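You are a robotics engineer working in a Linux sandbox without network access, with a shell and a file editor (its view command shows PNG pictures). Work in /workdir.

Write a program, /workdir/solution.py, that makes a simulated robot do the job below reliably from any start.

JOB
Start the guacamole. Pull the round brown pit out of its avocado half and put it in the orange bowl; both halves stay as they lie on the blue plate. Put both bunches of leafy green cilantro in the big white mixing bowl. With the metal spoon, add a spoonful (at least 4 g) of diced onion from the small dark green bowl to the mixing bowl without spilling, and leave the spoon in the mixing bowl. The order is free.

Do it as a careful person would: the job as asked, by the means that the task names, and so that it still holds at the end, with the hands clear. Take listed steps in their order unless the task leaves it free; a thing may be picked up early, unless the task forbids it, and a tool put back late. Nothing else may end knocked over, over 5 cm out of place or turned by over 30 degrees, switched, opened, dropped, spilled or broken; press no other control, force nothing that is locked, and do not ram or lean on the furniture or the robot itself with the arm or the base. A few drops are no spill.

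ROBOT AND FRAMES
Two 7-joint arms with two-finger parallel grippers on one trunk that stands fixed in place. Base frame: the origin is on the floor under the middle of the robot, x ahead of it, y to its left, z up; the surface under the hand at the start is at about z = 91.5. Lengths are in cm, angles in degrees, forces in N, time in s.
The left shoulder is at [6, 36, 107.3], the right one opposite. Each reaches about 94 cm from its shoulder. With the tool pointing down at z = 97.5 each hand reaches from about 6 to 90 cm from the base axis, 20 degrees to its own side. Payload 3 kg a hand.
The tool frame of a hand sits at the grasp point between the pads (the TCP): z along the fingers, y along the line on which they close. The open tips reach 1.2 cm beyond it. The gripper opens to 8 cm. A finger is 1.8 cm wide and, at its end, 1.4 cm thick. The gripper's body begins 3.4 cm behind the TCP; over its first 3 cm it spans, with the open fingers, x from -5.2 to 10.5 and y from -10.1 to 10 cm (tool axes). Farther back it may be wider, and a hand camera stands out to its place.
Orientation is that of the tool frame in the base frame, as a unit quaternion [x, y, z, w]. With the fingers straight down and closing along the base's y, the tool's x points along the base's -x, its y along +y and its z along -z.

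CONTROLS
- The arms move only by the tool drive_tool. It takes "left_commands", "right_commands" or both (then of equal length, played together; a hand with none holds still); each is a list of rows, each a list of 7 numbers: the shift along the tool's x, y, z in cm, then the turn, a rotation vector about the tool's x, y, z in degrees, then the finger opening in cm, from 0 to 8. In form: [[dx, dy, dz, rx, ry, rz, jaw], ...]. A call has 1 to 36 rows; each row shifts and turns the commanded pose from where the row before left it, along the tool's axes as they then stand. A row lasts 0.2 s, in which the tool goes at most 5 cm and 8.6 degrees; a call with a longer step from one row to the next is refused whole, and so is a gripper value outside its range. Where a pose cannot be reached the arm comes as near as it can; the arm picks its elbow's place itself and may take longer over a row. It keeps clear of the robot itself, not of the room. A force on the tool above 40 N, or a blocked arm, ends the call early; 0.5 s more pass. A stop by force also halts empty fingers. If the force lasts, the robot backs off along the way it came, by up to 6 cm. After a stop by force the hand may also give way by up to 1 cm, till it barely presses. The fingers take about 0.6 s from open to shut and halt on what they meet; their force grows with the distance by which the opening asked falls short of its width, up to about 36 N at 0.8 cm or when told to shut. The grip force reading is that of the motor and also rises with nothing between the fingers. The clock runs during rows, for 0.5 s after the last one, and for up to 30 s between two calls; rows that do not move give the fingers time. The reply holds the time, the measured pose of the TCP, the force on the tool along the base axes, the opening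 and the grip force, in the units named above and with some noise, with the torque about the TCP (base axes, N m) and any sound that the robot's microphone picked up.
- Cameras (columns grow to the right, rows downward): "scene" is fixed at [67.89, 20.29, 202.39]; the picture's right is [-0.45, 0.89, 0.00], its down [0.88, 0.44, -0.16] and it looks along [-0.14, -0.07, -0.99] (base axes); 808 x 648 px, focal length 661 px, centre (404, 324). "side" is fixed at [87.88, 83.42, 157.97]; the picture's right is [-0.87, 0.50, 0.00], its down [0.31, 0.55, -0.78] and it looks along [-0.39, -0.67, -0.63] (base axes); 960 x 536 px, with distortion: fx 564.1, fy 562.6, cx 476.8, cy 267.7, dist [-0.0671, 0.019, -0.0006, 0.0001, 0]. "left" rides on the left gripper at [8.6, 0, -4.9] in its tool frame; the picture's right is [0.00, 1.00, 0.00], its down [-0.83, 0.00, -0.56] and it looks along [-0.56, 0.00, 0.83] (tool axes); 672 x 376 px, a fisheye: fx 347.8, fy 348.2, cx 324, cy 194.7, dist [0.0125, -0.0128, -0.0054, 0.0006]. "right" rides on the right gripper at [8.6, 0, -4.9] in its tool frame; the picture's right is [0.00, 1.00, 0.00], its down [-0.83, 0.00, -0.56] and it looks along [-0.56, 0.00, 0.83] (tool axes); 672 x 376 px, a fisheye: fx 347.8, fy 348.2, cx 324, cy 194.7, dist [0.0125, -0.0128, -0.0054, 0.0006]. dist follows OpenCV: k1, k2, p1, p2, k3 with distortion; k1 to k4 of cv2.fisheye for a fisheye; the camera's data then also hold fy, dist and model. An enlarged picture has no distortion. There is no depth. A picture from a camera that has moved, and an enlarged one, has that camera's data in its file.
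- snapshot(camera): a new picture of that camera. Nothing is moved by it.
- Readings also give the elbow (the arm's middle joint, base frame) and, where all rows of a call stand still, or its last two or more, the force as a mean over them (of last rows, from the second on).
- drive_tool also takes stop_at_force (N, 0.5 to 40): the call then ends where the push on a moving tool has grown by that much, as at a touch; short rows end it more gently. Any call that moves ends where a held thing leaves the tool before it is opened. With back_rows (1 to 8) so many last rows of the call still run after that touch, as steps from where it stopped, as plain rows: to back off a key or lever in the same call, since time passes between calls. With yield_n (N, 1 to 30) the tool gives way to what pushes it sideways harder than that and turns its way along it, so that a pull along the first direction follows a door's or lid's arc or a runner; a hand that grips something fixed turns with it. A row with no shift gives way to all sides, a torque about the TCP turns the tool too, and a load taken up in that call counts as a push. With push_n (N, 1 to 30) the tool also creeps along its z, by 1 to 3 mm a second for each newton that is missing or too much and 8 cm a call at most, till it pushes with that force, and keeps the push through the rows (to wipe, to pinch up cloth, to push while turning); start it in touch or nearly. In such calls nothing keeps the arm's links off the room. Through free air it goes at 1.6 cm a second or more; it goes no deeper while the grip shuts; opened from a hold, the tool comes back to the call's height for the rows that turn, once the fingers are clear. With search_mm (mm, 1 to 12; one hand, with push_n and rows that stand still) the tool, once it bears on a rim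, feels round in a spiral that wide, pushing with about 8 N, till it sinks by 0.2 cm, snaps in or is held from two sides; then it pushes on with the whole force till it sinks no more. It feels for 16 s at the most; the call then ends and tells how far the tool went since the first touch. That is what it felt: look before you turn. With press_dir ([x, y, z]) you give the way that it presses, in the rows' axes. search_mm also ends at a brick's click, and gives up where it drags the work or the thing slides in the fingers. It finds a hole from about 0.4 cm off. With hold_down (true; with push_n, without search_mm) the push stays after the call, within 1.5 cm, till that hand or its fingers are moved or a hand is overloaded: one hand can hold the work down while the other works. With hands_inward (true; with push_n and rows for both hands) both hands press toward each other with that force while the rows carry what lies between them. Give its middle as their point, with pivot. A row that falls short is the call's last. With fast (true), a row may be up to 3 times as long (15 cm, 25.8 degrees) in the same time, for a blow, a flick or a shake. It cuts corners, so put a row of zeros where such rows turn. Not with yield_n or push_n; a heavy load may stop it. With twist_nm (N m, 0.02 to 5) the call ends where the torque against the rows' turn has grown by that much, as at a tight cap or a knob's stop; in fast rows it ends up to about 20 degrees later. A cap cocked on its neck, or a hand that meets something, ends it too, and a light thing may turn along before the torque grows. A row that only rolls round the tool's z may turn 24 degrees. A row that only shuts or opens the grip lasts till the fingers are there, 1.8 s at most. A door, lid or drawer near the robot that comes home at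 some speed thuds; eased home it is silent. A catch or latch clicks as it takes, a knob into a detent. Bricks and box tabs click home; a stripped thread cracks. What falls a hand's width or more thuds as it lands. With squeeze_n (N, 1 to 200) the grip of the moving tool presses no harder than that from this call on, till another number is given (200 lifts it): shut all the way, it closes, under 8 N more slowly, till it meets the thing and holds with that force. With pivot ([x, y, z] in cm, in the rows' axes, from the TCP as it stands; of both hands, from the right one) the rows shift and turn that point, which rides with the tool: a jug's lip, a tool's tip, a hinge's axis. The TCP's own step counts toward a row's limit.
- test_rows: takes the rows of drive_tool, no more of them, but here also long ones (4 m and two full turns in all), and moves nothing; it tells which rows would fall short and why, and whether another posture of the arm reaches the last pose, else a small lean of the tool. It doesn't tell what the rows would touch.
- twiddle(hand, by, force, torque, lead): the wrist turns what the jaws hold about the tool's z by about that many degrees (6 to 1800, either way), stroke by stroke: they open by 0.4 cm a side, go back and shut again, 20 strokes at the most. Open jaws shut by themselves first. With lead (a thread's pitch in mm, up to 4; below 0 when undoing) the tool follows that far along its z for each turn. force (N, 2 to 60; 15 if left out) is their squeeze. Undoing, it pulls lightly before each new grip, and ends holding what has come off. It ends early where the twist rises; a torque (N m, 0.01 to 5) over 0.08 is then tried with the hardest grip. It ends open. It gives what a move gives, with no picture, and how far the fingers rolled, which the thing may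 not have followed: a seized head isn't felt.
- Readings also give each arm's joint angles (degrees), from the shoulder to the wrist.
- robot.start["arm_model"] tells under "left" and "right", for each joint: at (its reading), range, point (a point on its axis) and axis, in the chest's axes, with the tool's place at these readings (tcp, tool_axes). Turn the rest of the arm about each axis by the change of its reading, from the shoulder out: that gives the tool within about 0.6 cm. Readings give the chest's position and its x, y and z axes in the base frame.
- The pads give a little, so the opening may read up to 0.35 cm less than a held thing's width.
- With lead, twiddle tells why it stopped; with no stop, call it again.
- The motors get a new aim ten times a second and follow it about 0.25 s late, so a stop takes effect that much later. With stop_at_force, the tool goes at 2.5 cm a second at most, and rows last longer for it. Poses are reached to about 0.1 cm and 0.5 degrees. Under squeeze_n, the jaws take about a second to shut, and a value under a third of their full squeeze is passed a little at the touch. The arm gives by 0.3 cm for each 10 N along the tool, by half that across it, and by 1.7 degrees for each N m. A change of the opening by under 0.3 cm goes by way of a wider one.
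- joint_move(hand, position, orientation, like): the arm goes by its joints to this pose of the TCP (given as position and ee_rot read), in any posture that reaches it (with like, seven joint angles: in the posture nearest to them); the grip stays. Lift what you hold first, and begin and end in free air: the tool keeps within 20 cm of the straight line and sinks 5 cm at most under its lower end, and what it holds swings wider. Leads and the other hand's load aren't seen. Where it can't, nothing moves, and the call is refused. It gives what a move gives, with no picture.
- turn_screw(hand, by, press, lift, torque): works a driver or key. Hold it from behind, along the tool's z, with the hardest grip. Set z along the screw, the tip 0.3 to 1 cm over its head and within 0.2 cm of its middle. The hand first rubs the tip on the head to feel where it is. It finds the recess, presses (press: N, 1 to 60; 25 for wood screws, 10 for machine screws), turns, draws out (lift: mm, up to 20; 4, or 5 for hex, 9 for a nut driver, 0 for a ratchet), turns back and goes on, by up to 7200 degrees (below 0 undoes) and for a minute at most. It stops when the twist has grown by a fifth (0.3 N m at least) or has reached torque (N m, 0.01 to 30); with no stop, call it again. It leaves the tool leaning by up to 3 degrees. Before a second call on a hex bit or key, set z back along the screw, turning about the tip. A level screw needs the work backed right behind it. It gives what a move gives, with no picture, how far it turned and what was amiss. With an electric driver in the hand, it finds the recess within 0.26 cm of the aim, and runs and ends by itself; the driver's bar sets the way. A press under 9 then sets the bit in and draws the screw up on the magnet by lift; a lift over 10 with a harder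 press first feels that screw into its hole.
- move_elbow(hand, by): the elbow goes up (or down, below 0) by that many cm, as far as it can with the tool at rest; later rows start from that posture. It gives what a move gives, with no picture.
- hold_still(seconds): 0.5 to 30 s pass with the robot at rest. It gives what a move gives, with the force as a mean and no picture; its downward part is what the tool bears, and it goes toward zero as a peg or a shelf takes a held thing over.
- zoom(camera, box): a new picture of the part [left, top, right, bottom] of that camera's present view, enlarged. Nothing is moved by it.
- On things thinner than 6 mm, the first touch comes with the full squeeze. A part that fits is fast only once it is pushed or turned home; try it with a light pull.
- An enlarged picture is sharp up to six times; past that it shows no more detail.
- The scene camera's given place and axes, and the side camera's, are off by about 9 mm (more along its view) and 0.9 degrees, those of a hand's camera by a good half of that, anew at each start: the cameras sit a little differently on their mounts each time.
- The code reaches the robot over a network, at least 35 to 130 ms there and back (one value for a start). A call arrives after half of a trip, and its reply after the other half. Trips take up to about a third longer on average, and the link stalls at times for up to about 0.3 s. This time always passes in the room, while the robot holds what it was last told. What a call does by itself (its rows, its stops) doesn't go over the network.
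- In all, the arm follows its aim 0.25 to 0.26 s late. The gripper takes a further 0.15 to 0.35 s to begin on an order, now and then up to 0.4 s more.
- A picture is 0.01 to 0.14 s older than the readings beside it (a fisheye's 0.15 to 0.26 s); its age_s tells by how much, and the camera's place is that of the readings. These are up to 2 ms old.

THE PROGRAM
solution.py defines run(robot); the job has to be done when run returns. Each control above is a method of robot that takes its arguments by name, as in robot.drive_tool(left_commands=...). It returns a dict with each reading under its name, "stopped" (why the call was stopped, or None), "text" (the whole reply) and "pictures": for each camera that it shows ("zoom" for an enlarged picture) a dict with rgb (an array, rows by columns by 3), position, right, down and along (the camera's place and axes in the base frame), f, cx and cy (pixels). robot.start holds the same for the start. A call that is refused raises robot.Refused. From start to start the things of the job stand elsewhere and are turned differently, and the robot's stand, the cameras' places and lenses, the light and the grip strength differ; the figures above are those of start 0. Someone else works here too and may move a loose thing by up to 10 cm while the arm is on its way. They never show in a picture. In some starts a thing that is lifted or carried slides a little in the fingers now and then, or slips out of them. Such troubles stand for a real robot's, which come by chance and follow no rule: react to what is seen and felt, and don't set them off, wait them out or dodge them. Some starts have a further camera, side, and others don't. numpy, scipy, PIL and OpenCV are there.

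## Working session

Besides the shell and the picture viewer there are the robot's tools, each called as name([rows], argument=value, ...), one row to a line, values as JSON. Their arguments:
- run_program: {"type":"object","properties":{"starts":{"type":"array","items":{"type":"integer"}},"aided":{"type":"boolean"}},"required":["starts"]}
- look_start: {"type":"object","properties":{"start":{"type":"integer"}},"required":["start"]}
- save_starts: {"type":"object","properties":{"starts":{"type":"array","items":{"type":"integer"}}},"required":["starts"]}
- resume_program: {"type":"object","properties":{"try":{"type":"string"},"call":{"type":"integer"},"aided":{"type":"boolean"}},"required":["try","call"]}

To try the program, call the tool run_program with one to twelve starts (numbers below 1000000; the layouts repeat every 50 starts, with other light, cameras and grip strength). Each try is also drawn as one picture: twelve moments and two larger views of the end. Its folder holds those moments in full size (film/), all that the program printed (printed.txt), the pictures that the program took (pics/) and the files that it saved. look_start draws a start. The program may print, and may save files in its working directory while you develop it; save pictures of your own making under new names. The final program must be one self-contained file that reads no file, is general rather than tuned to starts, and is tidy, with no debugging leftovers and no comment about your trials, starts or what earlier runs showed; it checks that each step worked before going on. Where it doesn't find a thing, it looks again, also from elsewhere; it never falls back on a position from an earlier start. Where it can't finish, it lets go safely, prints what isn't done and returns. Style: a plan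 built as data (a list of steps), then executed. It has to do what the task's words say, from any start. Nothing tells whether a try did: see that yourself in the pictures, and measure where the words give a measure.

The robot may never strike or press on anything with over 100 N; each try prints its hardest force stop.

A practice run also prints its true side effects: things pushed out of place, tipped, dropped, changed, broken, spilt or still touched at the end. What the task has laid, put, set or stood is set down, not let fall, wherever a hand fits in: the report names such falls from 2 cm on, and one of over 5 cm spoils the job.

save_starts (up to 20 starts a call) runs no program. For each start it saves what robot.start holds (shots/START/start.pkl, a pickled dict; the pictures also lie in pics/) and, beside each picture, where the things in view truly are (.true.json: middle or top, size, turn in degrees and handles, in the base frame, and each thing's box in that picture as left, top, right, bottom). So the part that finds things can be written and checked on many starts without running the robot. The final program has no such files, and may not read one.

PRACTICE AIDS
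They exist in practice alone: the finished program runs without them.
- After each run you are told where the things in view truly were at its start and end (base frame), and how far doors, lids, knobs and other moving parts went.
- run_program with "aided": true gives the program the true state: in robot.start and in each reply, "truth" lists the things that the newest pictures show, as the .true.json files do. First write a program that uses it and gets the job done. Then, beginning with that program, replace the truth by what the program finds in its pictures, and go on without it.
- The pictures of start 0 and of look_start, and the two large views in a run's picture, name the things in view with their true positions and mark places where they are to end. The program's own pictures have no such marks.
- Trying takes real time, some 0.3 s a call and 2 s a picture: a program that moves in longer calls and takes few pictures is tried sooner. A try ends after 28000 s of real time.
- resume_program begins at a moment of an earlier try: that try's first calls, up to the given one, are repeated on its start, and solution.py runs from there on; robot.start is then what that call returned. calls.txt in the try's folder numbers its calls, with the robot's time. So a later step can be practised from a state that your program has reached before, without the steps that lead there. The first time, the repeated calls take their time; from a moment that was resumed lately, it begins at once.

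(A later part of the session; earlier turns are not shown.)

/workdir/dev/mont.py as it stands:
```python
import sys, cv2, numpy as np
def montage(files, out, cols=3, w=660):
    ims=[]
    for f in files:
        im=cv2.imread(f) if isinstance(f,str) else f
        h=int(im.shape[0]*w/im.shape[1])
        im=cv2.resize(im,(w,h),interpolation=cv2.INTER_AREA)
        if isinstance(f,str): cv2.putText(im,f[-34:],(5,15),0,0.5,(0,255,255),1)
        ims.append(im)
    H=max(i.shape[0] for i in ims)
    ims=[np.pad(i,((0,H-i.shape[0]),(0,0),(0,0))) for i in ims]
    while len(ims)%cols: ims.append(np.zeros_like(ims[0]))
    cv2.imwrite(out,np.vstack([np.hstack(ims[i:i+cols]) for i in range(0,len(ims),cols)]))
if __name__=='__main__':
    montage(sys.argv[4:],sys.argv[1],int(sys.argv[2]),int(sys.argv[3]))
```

View /workdir/dev/m1.png

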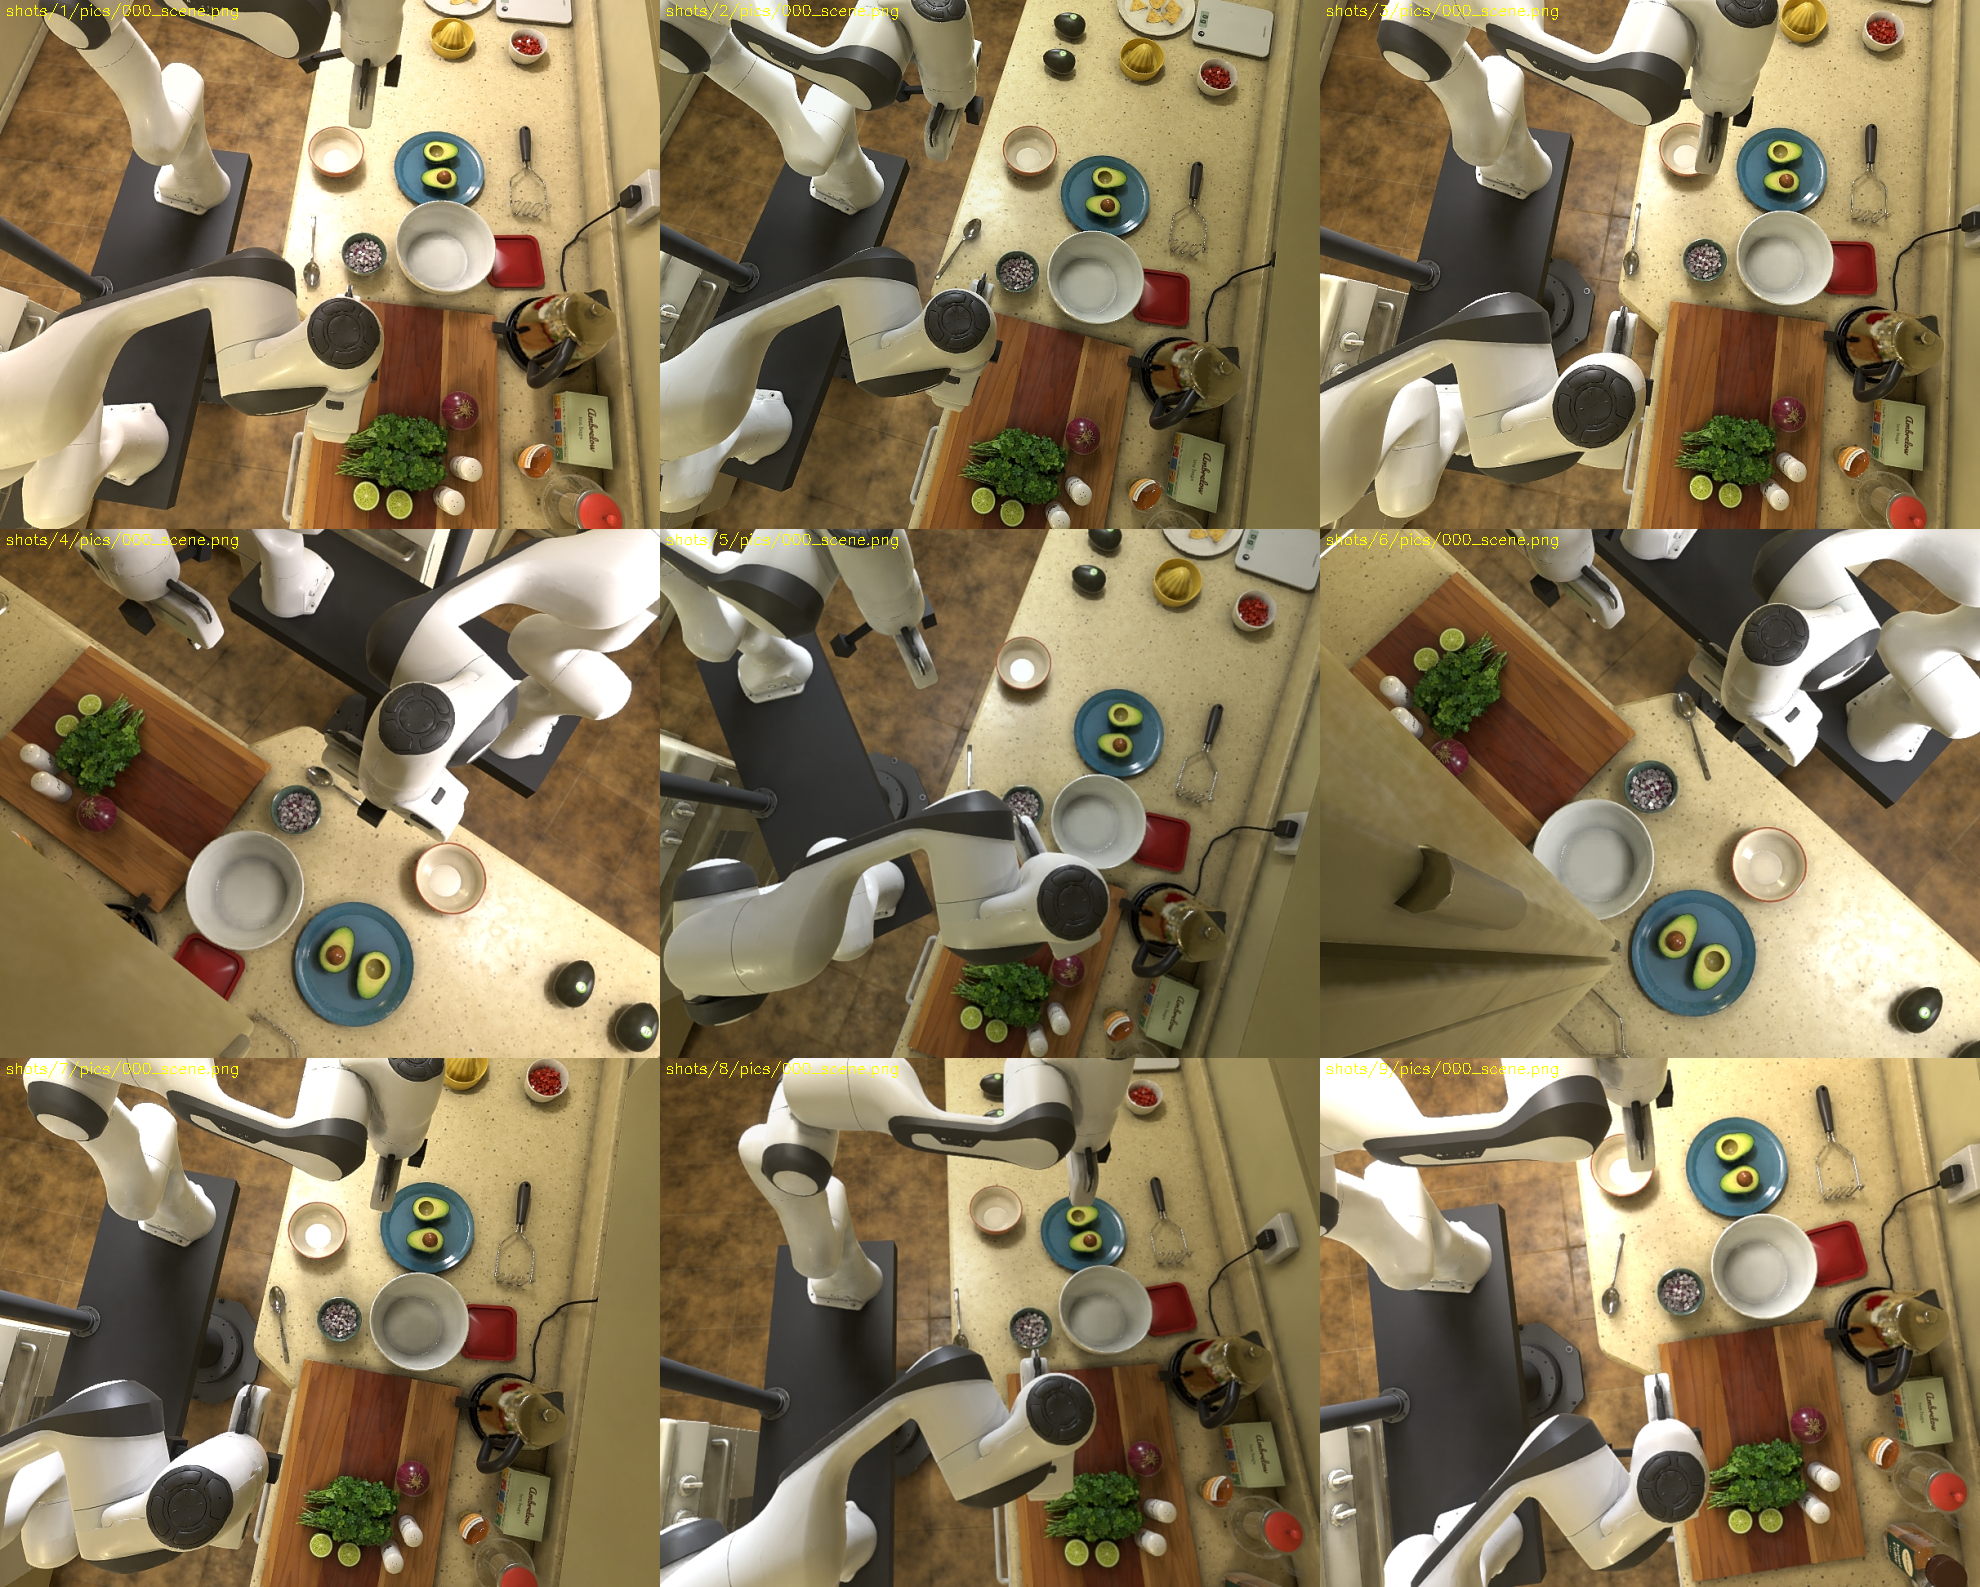

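View /workdir/dev/m2.png

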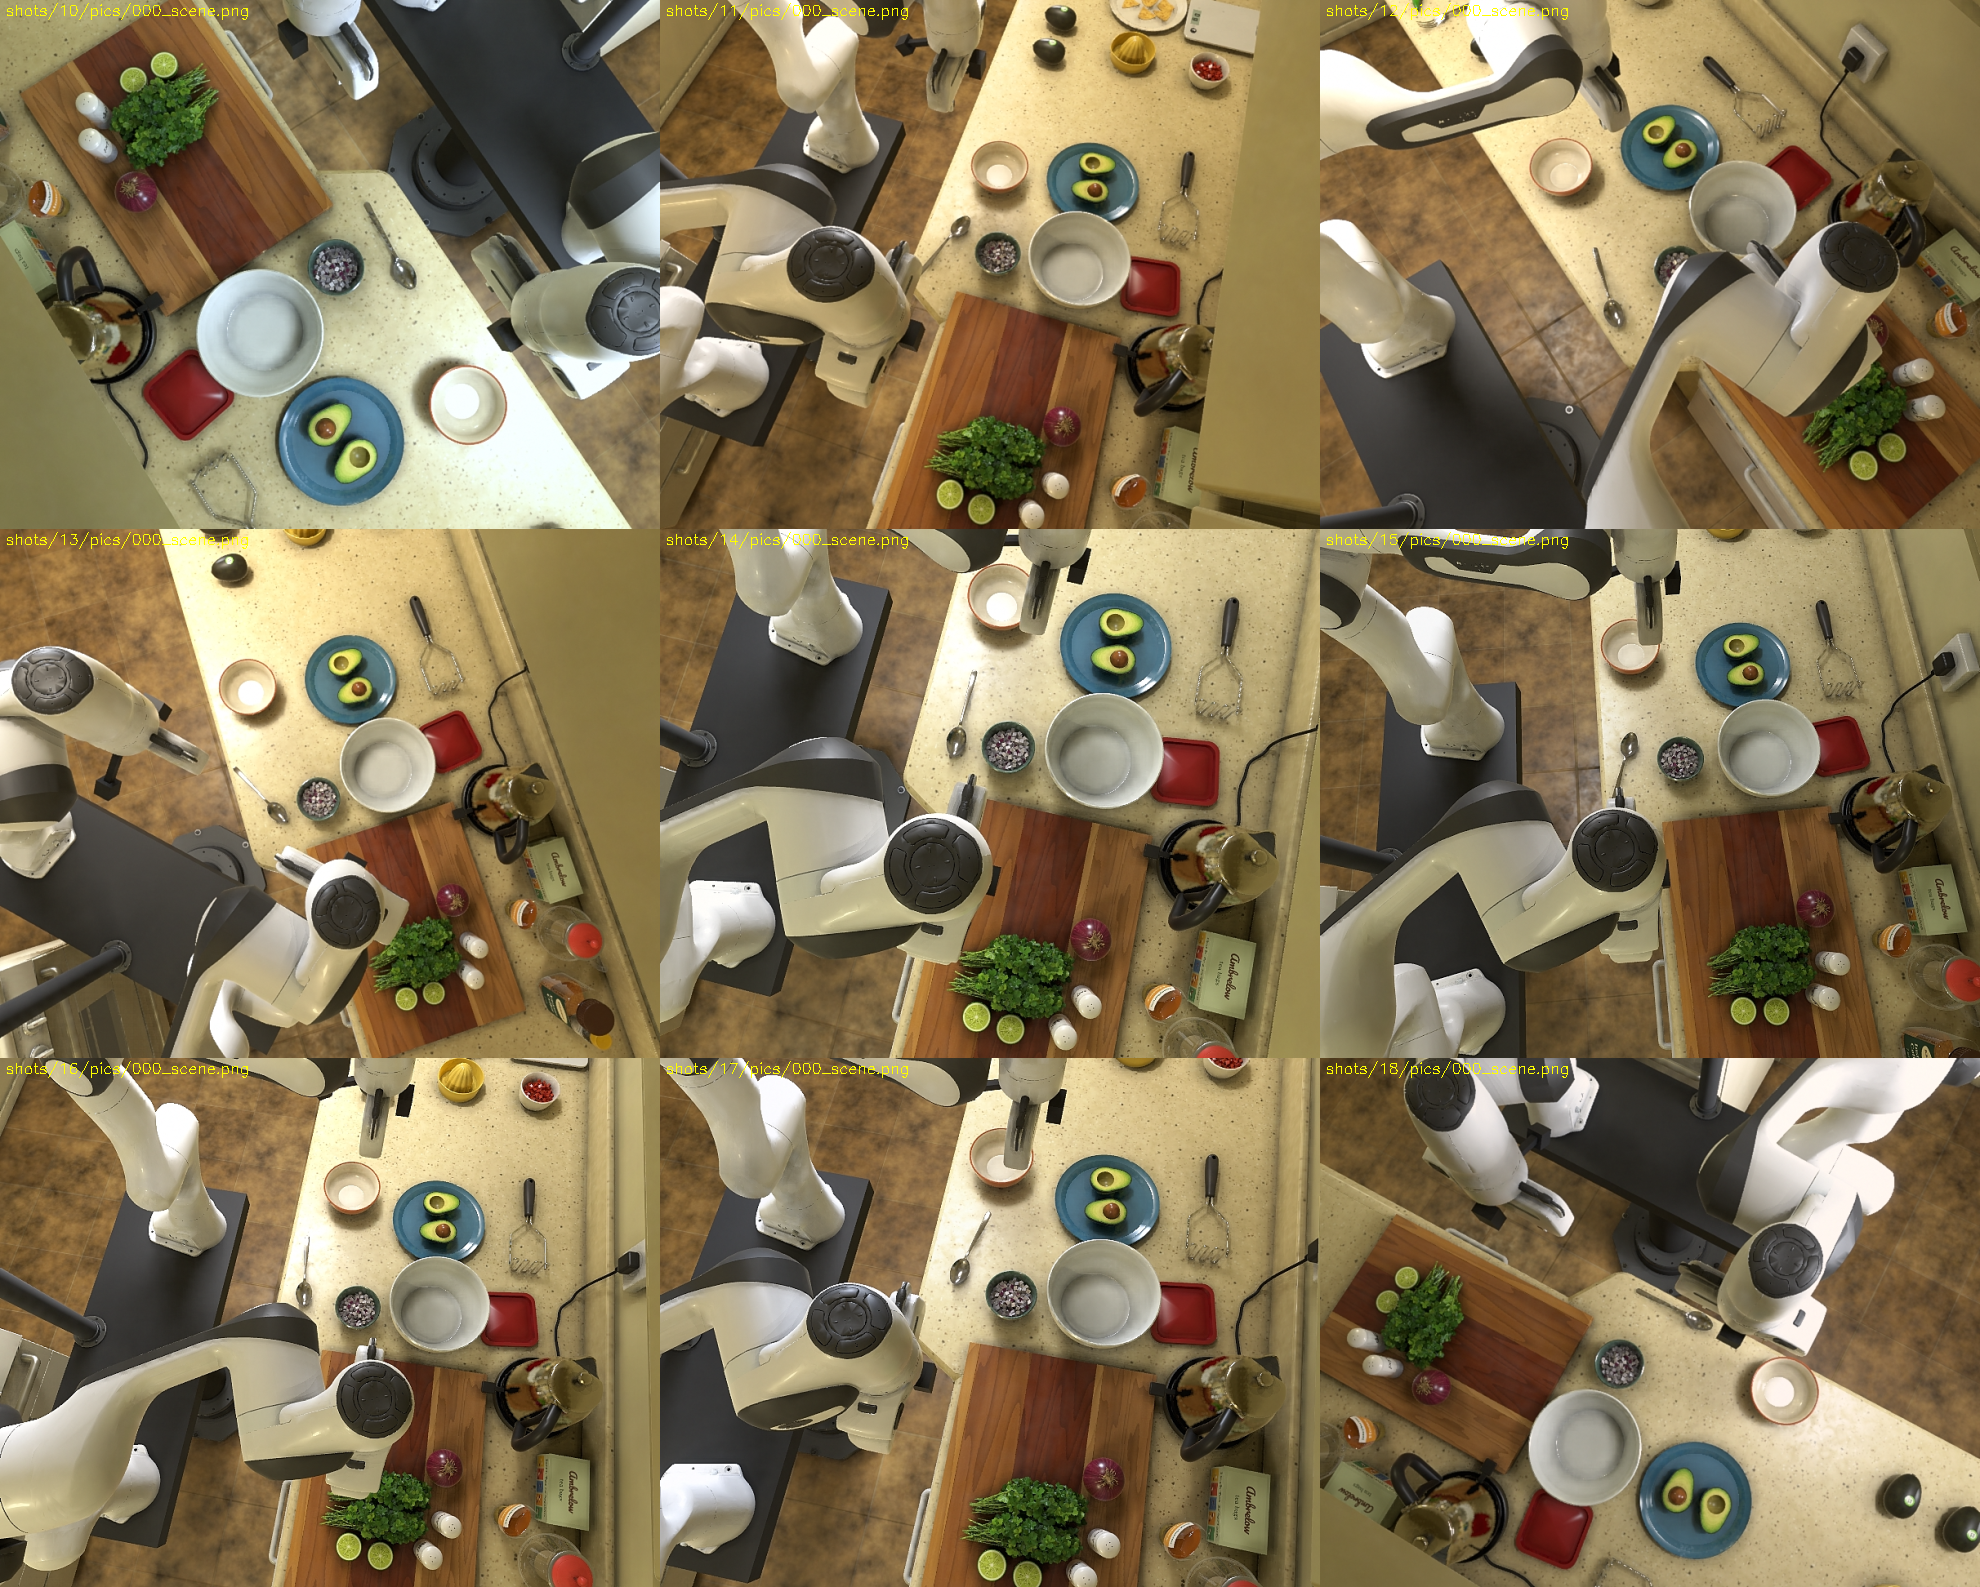

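save_starts(starts=[20,21,22,23,24,25,26,27,28,29,30,31,32,33,34,35,36,37,38,39])

```text
shots/20: start.pkl, pics/000_scene.true.json, pics/000_right.true.json, pics/000_left.true.json, pics/000_side.true.json
shots/21: start.pkl, pics/000_scene.true.json, pics/000_right.true.json, pics/000_left.true.json, pics/000_side.true.json
shots/22: start.pkl, pics/000_scene.true.json, pics/000_right.true.json, pics/000_left.true.json, pics/000_side.true.json
shots/23: start.pkl, pics/000_scene.true.json, pics/000_right.true.json, pics/000_left.true.json, pics/000_side.true.json
shots/24: start.pkl, pics/000_scene.true.json, pics/000_right.true.json, pics/000_left.true.json, pics/000_side.true.json
shots/25: start.pkl, pics/000_scene.true.json, pics/000_right.true.json, pics/000_left.true.json, pics/000_side.true.json
shots/26: start.pkl, pics/000_scene.true.json, pics/000_right.true.json, pics/000_left.true.json, pics/000_side.true.json
shots/27: start.pkl, pics/000_scene.true.json, pics/000_right.true.json, pics/000_left.true.json, pics/000_side.true.json
shots/28: start.pkl, pics/000_scene.true.json, pics/000_right.true.json, pics/000_left.true.json, pics/000_side.true.json
shots/29: start.pkl, pics/000_scene.true.json, pics/000_right.true.json, pics/000_left.true.json, pics/000_side.true.json
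shots/30: start.pkl, pics/000_scene.true.json, pics/000_right.true.json, pics/000_left.true.json, pics/000_side.true.json
shots/31: start.pkl, pics/000_scene.true.json, pics/000_right.true.json, pics/000_left.true.json, pics/000_side.true.json
shots/32: start.pkl, pics/000_scene.true.json, pics/000_right.true.json, pics/000_left.true.json, pics/000_side.true.json
shots/33: start.pkl, pics/000_scene.true.json, pics/000_right.true.json, pics/000_left.true.json, pics/000_side.true.json
shots/34: start.pkl, pics/000_scene.true.json, pics/000_right.true.json, pics/000_left.true.json, pics/000_side.true.json
shots/35: start.pkl, pics/000_scene.true.json, pics/000_right.true.json, pics/000_left.true.json, pics/000_side.true.json
shots/36: start.pkl, pics/000_scene.true.json, pics/000_right.true.json, pics/000_left.true.json, pics/000_side.true.json
shots/37: start.pkl, pics/000_scene.true.json, pics/000_right.true.json, pics/000_left.true.json, pics/000_side.true.json
shots/38: start.pkl, pics/000_scene.true.json, pics/000_right.true.json, pics/000_left.true.json, pics/000_side.true.json
shots/39: start.pkl, pics/000_scene.true.json, pics/000_right.true.json, pics/000_left.true.json, pics/000_side.true.json
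```

save_starts(starts=[40,41,42,43,44,45,46,47,48,49])

```text
shots/40: start.pkl, pics/000_scene.true.json, pics/000_right.true.json, pics/000_left.true.json, pics/000_side.true.json
shots/41: start.pkl, pics/000_scene.true.json, pics/000_right.true.json, pics/000_left.true.json, pics/000_side.true.json
shots/42: start.pkl, pics/000_scene.true.json, pics/000_right.true.json, pics/000_left.true.json, pics/000_side.true.json
shots/43: start.pkl, pics/000_scene.true.json, pics/000_right.true.json, pics/000_left.true.json, pics/000_side.true.json
shots/44: start.pkl, pics/000_scene.true.json, pics/000_right.true.json, pics/000_left.true.json, pics/000_side.true.json
shots/45: start.pkl, pics/000_scene.true.json, pics/000_right.true.json, pics/000_left.true.json, pics/000_side.true.json
shots/46: start.pkl, pics/000_scene.true.json, pics/000_right.true.json, pics/000_left.true.json, pics/000_side.true.json
shots/47: start.pkl, pics/000_scene.true.json, pics/000_right.true.json, pics/000_left.true.json, pics/000_side.true.json
shots/48: start.pkl, pics/000_scene.true.json, pics/000_right.true.json, pics/000_left.true.json, pics/000_side.true.json
shots/49: start.pkl, pics/000_scene.true.json, pics/000_right.true.json, pics/000_left.true.json, pics/000_side.true.json
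```

```bash
cd /workdir; cat > dev/truth.py <<'E'
import json,pickle,glob,numpy as np
def load(s):
    d=pickle.load(open(f'/workdir/shots/{s}/start.pkl','rb'))
    T={}
    for c in d['pictures']:
        for t in json.load(open(f'/workdir/shots/{s}/pics/000_{c}.true.json'))['things']:
            T[(t['name'],tuple(t['centre']))]=t
    out={}
    for k in sorted(T): out.setdefault(k[0],[]).append(T[k])
    return d,out
E
cd dev; python3 - <<'E'
from truth import *
for s in range(50):
    d,T=load(s)
    f=lambda n:' '.join('%5.1f'%v for v in T[n][0]['centre'][:2])+' y%4d'%T[n][0]['yaw'] if n in T else '-'
    m=np.array(T['mixing bowl'][0]['centre'][:2]); a=np.radians(T['avocado pit'][0]['yaw']-180); R=np.array([[np.cos(a),np.sin(a)],[-np.sin(a),np.cos(a)]])
    g=lambda n,i=0:' '.join('%5.1f'%v for v in R@(np.array(T[n][i]['centre'][:2])-m))
    print('%2d'%s,len(d['pictures']),'mix',f('mixing bowl'),'| rel pit',g('avocado pit'),'cil',g('cilantro bunch'),'on',g('onion prep bowl'),'srv',g('serving bowl'),'sp',g('spoon'),int((T['spoon'][0]['yaw']-np.degrees(a)+180)%360-180), T['spoon'][0]['foot_top_z'][0])
E
```

```text
 0 4 mix  77.0  19.5 y 180 | rel pit   0.0  20.7 cil  -7.9 -46.6 on -17.5  -2.5 srv -23.5  26.2 sp -34.3  -3.6 -93 91.5
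 1 4 mix  72.0  14.5 y 180 | rel pit   0.0  20.7 cil  -7.9 -46.6 on -17.5  -2.5 srv -27.5  24.1 sp -29.8  -1.5 -84 91.5
 2 4 mix  77.0  19.5 y-180 | rel pit   0.0  20.7 cil  -7.9 -46.6 on -17.5  -2.5 srv -22.8  29.8 sp -33.5   0.3 71 91.5
 3 4 mix  77.0  14.5 y 180 | rel pit   0.0  20.7 cil  -7.9 -46.6 on -17.5  -2.5 srv -25.5  24.5 sp -35.1   1.2 -88 91.5
 4 4 mix  77.0   9.5 y 180 | rel pit   0.0  20.7 cil  -7.9 -46.6 on -18.5  -2.1 srv -24.7  30.7 sp -28.0   3.5 -90 91.5
 5 4 mix  64.7 -44.2 y 135 | rel pit  -0.0  20.6 cil  -7.8 -46.6 on -17.5  -2.5 srv -29.8  31.6 sp -32.4  -0.4 -70 91.5
 6 4 mix  72.0  14.5 y-180 | rel pit   0.0  20.7 cil  -7.9 -46.6 on -17.5  -2.5 srv -22.0  23.5 sp -31.7  -4.2 -119 91.5
 7 4 mix  72.0  14.5 y-180 | rel pit   0.0  20.7 cil  -7.9 -46.6 on -17.5  -2.5 srv -26.8  17.3 sp -31.1  -6.0 111 91.5
 8 4 mix  72.0  14.5 y 180 | rel pit   0.0  20.7 cil  -7.9 -46.6 on -17.5  -2.5 srv -24.2  30.5 sp -35.1   1.3 -87 91.5
 9 4 mix  77.0  19.5 y 180 | rel pit   0.0  20.7 cil  -7.9 -46.6 on -17.5  -2.5 srv -26.5  26.8 sp -31.2   4.1 -107 91.5
10 4 mix  77.0  14.5 y 180 | rel pit   0.0  20.7 cil  -7.9 -46.6 on -17.5  -2.5 srv -23.6  31.0 sp -28.6  -0.8 84 91.5
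11 4 mix  77.0   9.5 y 180 | rel pit   0.0  20.7 cil  -7.9 -46.6 on -17.5  -2.5 srv -23.8  19.5 sp -30.7  -3.0 69 91.5
12 4 mix  77.0   9.5 y 180 | rel pit   0.0  20.7 cil  -7.9 -46.6 on -17.5  -2.5 srv -25.2  32.1 sp -31.6   4.3 -107 91.5
13 4 mix  61.2 -40.7 y 135 | rel pit  -0.1  20.7 cil  -8.0 -46.6 on -17.5  -2.5 srv -26.0  28.6 sp -31.0   3.3 -63 91.5
14 4 mix  72.0  14.5 y 180 | rel pit   0.0  20.7 cil  -7.9 -46.6 on -17.5  -2.5 srv -25.9  27.6 sp -28.0   3.5 -90 91.5
15 4 mix  77.0  14.5 y-180 | rel pit   0.0  20.7 cil  -7.9 -46.6 on -18.7   0.4 srv -27.8  29.5 sp -32.0   0.0 71 91.5
16 4 mix  72.0  14.5 y 180 | rel pit   0.0  20.7 cil  -7.9 -46.6 on -17.5  -2.5 srv -23.7  28.1 sp -31.5   6.2 -82 91.5
17 4 mix  77.0  19.5 y 180 | rel pit   0.0  20.7 cil  -7.9 -46.6 on -17.5  -2.5 srv -25.5  28.5 sp -27.9   8.1 -102 91.5
18 4 mix  77.0  19.5 y 180 | rel pit   0.0  20.7 cil  -7.9 -46.6 on -17.5  -2.5 srv -29.0  30.0 sp -34.3   1.5 91 91.5
19 4 mix  77.0  19.5 y 180 | rel pit   0.0  20.7 cil  -7.9 -46.6 on -17.5  -2.5 srv -30.8  25.0 sp -34.0  -1.5 -95 91.5
20 4 mix  77.0   4.5 y-180 | rel pit   0.0  20.7 cil  -7.9 -46.6 on -17.5  -2.5 srv -24.1  26.9 sp -24.6   7.0 177 91.5
21 4 mix  77.0   9.5 y 180 | rel pit   0.0  20.7 cil  -7.9 -46.6 on -17.5  -2.5 srv -23.9  29.4 sp -27.7   7.5 -95 91.5
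22 4 mix  77.0  14.5 y 180 | rel pit   0.0  20.7 cil  -7.9 -46.6 on -17.5  -2.5 srv -26.1  26.8 sp -31.0   3.2 62 91.5
23 4 mix  77.0  14.5 y 180 | rel pit   0.0  20.7 cil  -7.9 -46.6 on -17.5  -2.5 srv -26.4  32.4 sp -32.6   2.3 106 91.5
24 4 mix  77.0  14.5 y-180 | rel pit   0.0  20.7 cil  -7.9 -46.6 on -17.5  -2.5 srv -25.9  30.5 sp -33.8  -4.2 74 91.5
25 4 mix  72.0  19.5 y-180 | rel pit   0.0  20.7 cil  -7.9 -46.6 on -17.5  -2.5 srv -24.0  29.4 sp -31.3   2.3 -122 91.5
26 4 mix  77.0  14.5 y 180 | rel pit   0.0  20.7 cil  -7.9 -46.6 on -17.5  -2.5 srv -25.9  27.1 sp -30.4   1.2 117 91.5
27 4 mix  72.0  14.5 y-180 | rel pit   0.0  20.7 cil  -7.9 -46.6 on -17.5  -2.5 srv -26.3  25.9 sp -28.6  -0.8 82 91.5
28 4 mix  77.0  14.5 y 180 | rel pit   0.0  20.7 cil  -7.9 -46.6 on -19.4  -3.5 srv -27.1  32.5 sp -31.5   2.5 106 91.5
29 4 mix  77.0   9.5 y-180 | rel pit   0.0  20.7 cil  -7.9 -46.6 on -18.0   0.3 srv -27.4  19.0 sp -32.1  -5.2 -71 91.5
30 4 mix  77.0  14.5 y-180 | rel pit   0.0  20.7 cil  -7.9 -46.6 on -17.5  -2.5 srv -24.4  22.6 sp -28.2   0.9 85 91.5
31 4 mix  77.0  14.5 y 180 | rel pit   0.0  20.7 cil  -7.9 -46.6 on -19.2  -1.6 srv -23.3  30.6 sp -30.1   0.1 87 91.5
32 4 mix  72.0  14.5 y 180 | rel pit   0.0  20.7 cil  -7.9 -46.6 on -17.5  -2.5 srv -23.2  25.1 sp -32.0   2.1 70 91.5
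33 4 mix  77.0  14.5 y 180 | rel pit   0.0  20.7 cil  -7.9 -46.6 on -18.3  -0.1 srv -25.8  24.0 sp -29.9  -0.8 -88 91.5
34 4 mix  77.0  19.5 y-180 | rel pit   0.0  20.7 cil  -7.9 -46.6 on -17.5  -2.5 srv -25.1  31.1 sp -31.7   5.0 -111 91.5
35 4 mix  77.0  19.5 y 180 | rel pit   0.0  20.7 cil  -7.9 -46.6 on -17.5  -2.5 srv -24.3  24.5 sp -30.8   1.4 -98 91.5
36 4 mix  72.0   9.5 y 180 | rel pit   0.0  20.7 cil  -7.9 -46.6 on -17.5  -2.5 srv -25.8  22.6 sp -30.1   1.1 -114 91.5
37 4 mix  77.0  14.5 y 180 | rel pit   0.0  20.7 cil  -7.9 -46.6 on -17.5  -2.5 srv -24.1  18.5 sp -28.9  -1.7 89 91.5
38 4 mix  77.0  14.5 y-180 | rel pit   0.0  20.7 cil  -7.9 -46.6 on -18.7  -3.0 srv -25.1  29.3 sp -31.4  -6.4 111 91.5
39 4 mix  77.0   9.5 y-180 | rel pit   0.0  20.7 cil  -7.9 -46.6 on -17.5  -2.5 srv -23.9  27.1 sp -29.4   3.9 94 91.5
40 4 mix  77.0  14.5 y 180 | rel pit   0.0  20.7 cil  -7.9 -46.6 on -17.5  -2.5 srv -28.6  27.2 sp -33.3   7.5 -93 91.5
41 4 mix  77.0  19.5 y 180 | rel pit   0.0  20.7 cil  -7.9 -46.6 on -17.5  -2.5 srv -26.2  28.3 sp -29.4  -4.0 -85 91.5
42 4 mix  72.0  14.5 y 180 | rel pit   0.0  20.7 cil  -7.9 -46.6 on -17.5  -2.5 srv -23.3  32.0 sp -28.8   9.1 -75 91.5
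43 4 mix  77.0  14.5 y 180 | rel pit   0.0  20.7 cil  -7.9 -46.6 on -17.5  -2.5 srv -24.3  26.8 sp -28.0   3.5 -90 91.5
44 4 mix  77.0  14.5 y 180 | rel pit   0.0  20.7 cil  -7.9 -46.6 on -19.0  -0.1 srv -25.8  31.3 sp -28.0   3.5 -90 91.5
45 4 mix  77.0  19.5 y 180 | rel pit   0.0  20.7 cil  -7.9 -46.6 on -17.5  -2.5 srv -24.1  25.3 sp -28.0   3.5 -90 91.5
46 4 mix  72.0  14.5 y-180 | rel pit   0.0  20.7 cil  -7.9 -46.6 on -19.4  -2.2 srv -25.3  18.5 sp -29.2  -2.8 -94 91.5
47 4 mix  77.0  19.5 y 180 | rel pit   0.0  20.7 cil  -7.9 -46.6 on -17.5  -2.5 srv -24.4  32.6 sp -28.0   3.5 -90 91.5
48 4 mix  77.0   9.5 y 180 | rel pit   0.0  20.7 cil  -7.9 -46.6 on -20.3  -0.7 srv -23.4  27.2 sp -32.3  -3.8 95 91.5
49 4 mix  77.0   9.5 y-180 | rel pit   0.0  20.7 cil  -7.9 -46.6 on -17.5  -2.5 srv -22.6  26.8 sp -28.7   6.4 -103 91.5
```

```bash
cd /workdir; python3 dev/mont.py dev/m1.png 3 660 shots/{1,5,13,20,6,11}/pics/000_side.png shots/{5,13,20}/pics/000_left.png shots/{5,13,20}/pics/000_right.png; python3 dev/mont.py dev/m2.png 2 808 shots/{4,6,11,10}/pics/000_scene.png
```

```text
(no output)
```

View /workdir/dev/m1.png

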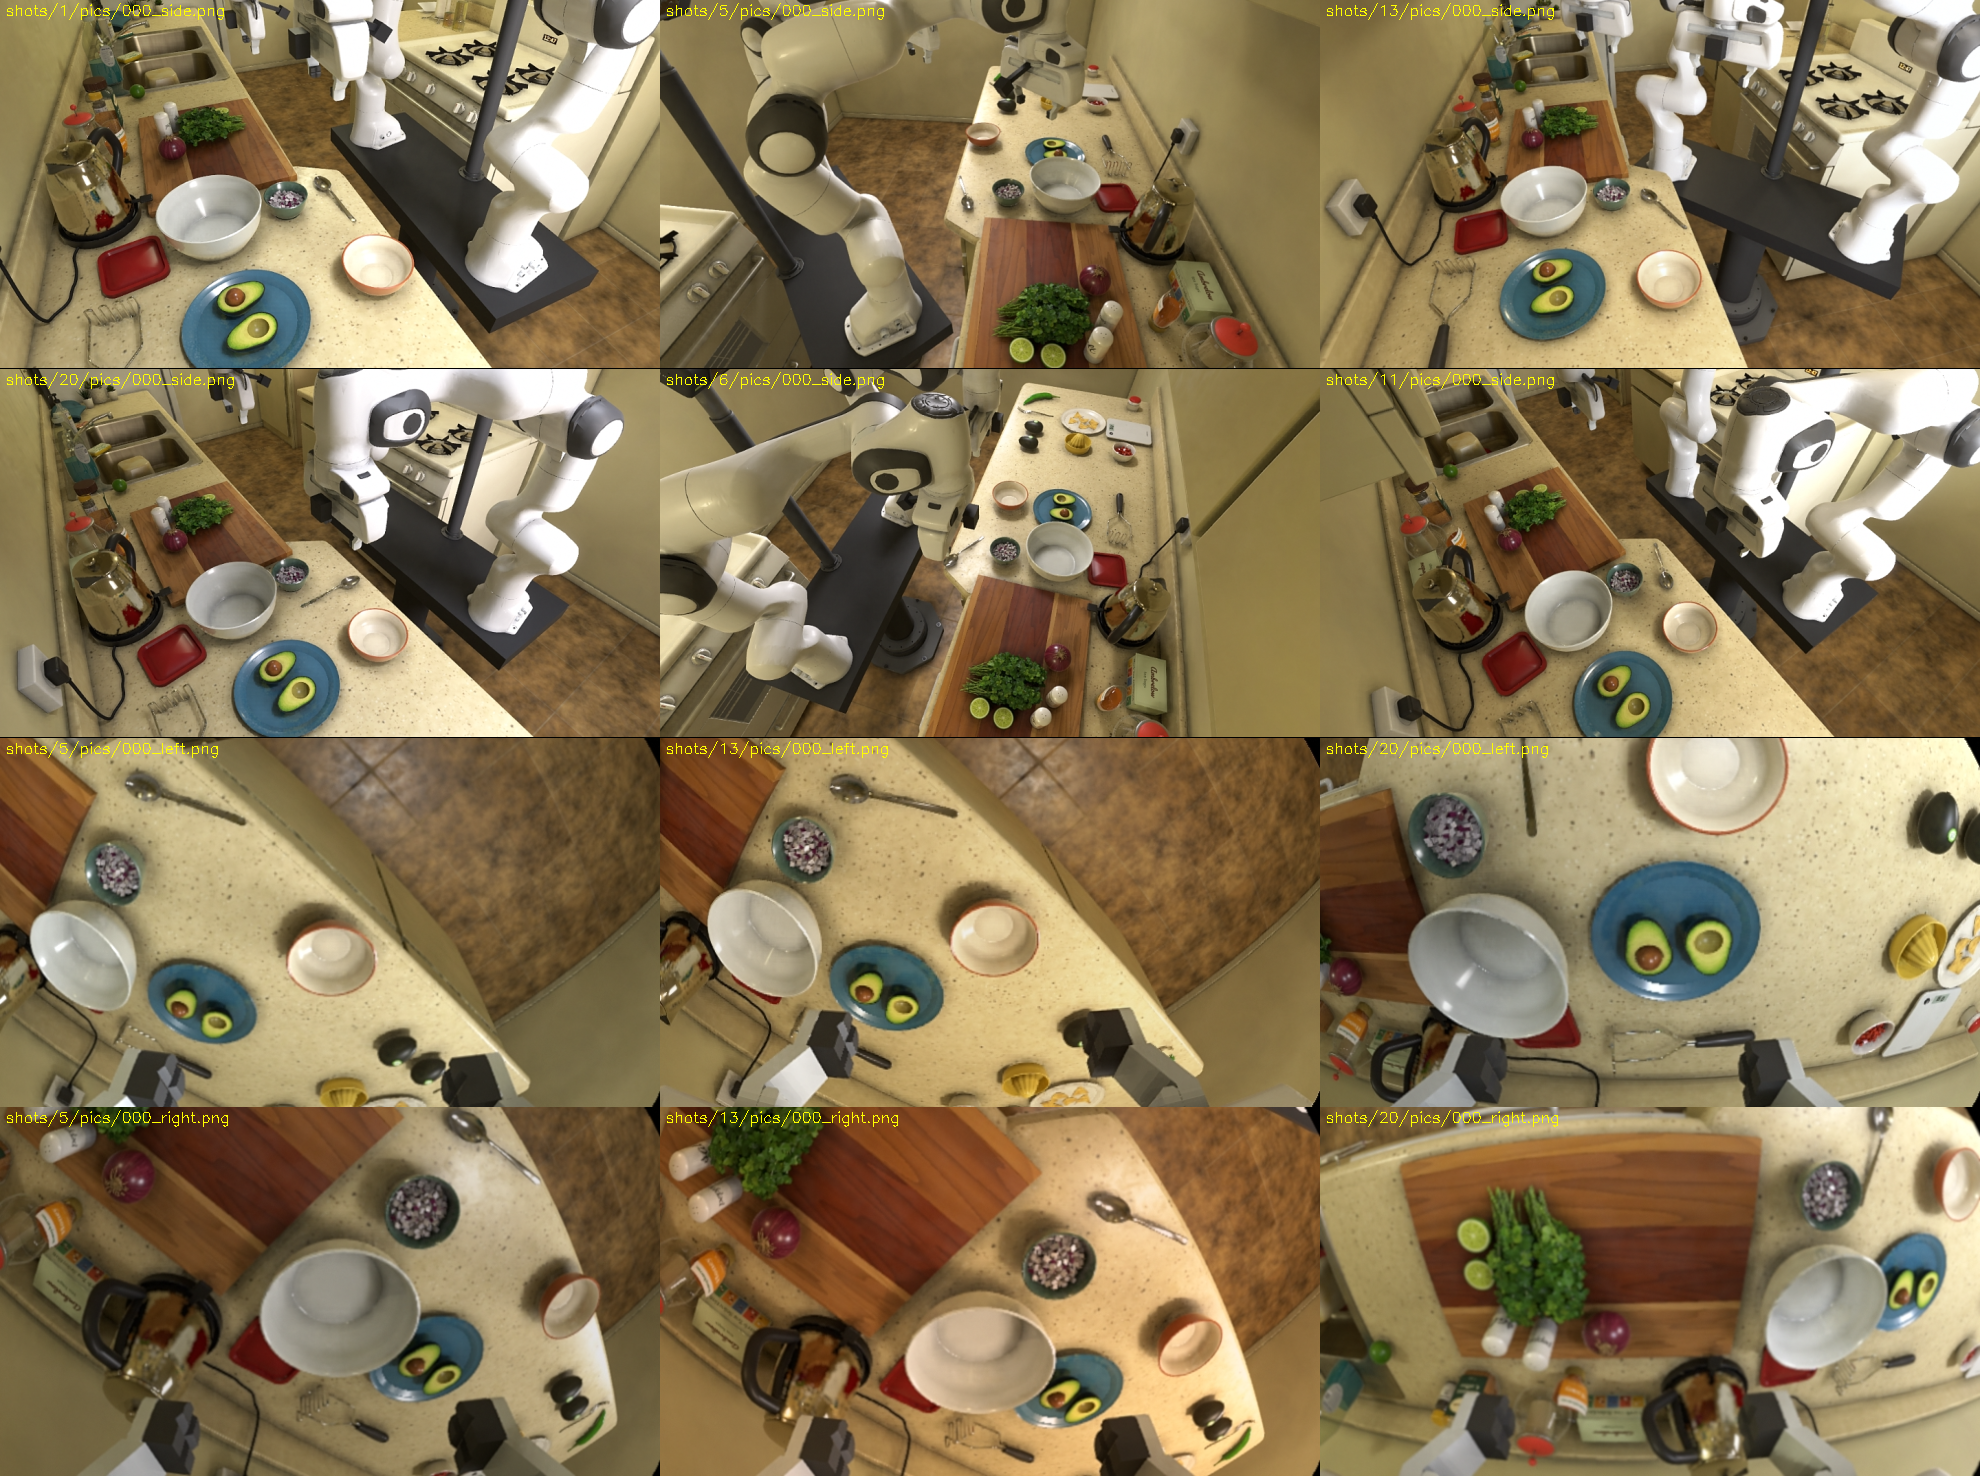

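View /workdir/dev/m2.png

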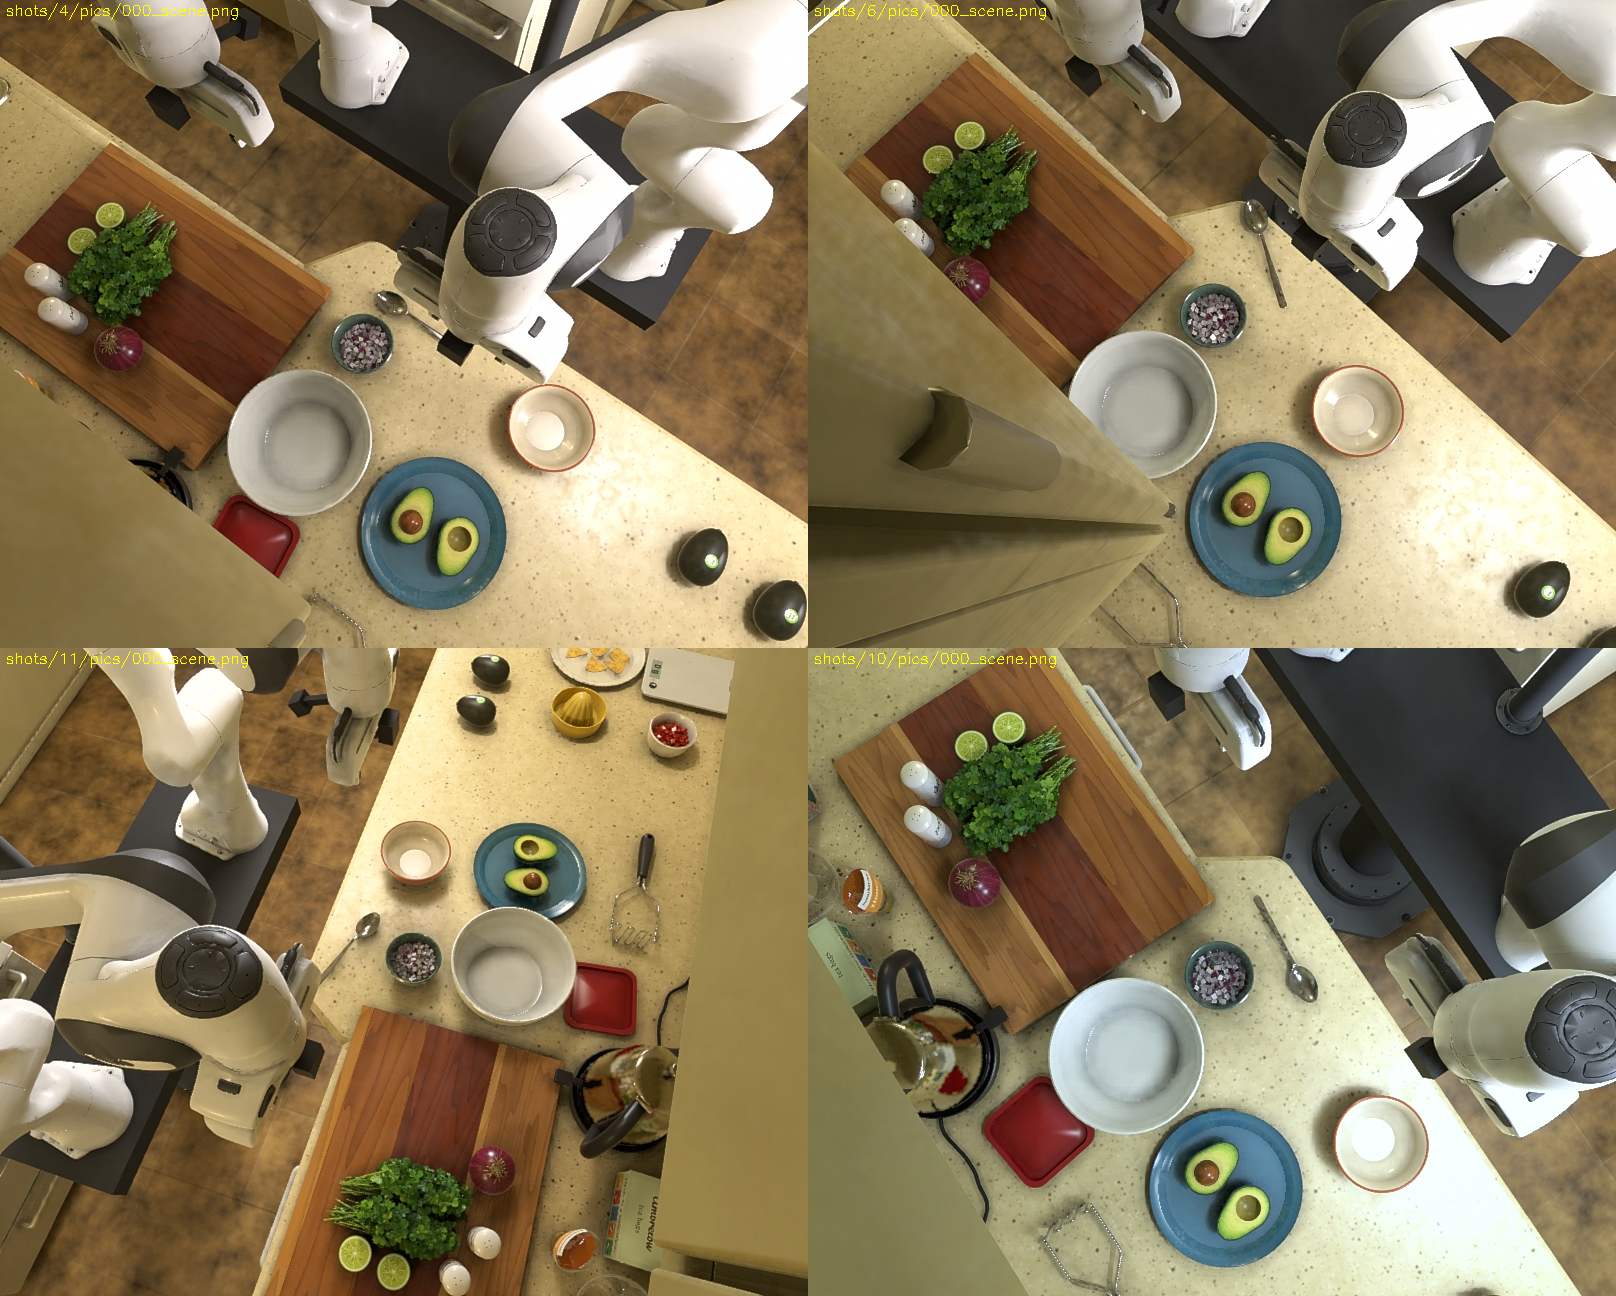

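```bash
cd /workdir/dev; python3 - <<'E'
from truth import *
A=[];b=[]
for s,px in [(4,(100,446)),(11,(712,200)),(10,(92,442)),(6,(192,335)),(0,(130,575))]:
    d,T=load(s); p=d['pictures']['scene']
    r=p['along']+p['right']*(px[0]-p['cx'])/p['f']+p['down']*(px[1]-p['cy'])/p['f']
    o=p['position']-np.array([T['mixing bowl'][0]['centre'][0],0,0])
    A.append([1,-r[0]/r[2]]); b.append(o[0]-o[2]*r[0]/r[2]); print(s,o,r[0]/r[2])
x=np.linalg.lstsq(np.array(A),np.array(b),rcond=None)[0];print(x,np.array(A)@x-b)
E
```

```text
4 [ -0.96  29.32 198.92] -0.20869709982643606
11 [ -7.05 -33.29 193.7 ] -0.3811192081457512
10 [-11.13  18.58 204.46] -0.3967648248809315
6 [  3.85  35.38 229.6 ] -0.01053328912583934
0 [ -9.11  20.29 202.39] -0.3627209731606281
[  5.1517423  163.35078793] [-1.3114491   0.63507463 -0.02894703  0.60392019  0.10140131]
```

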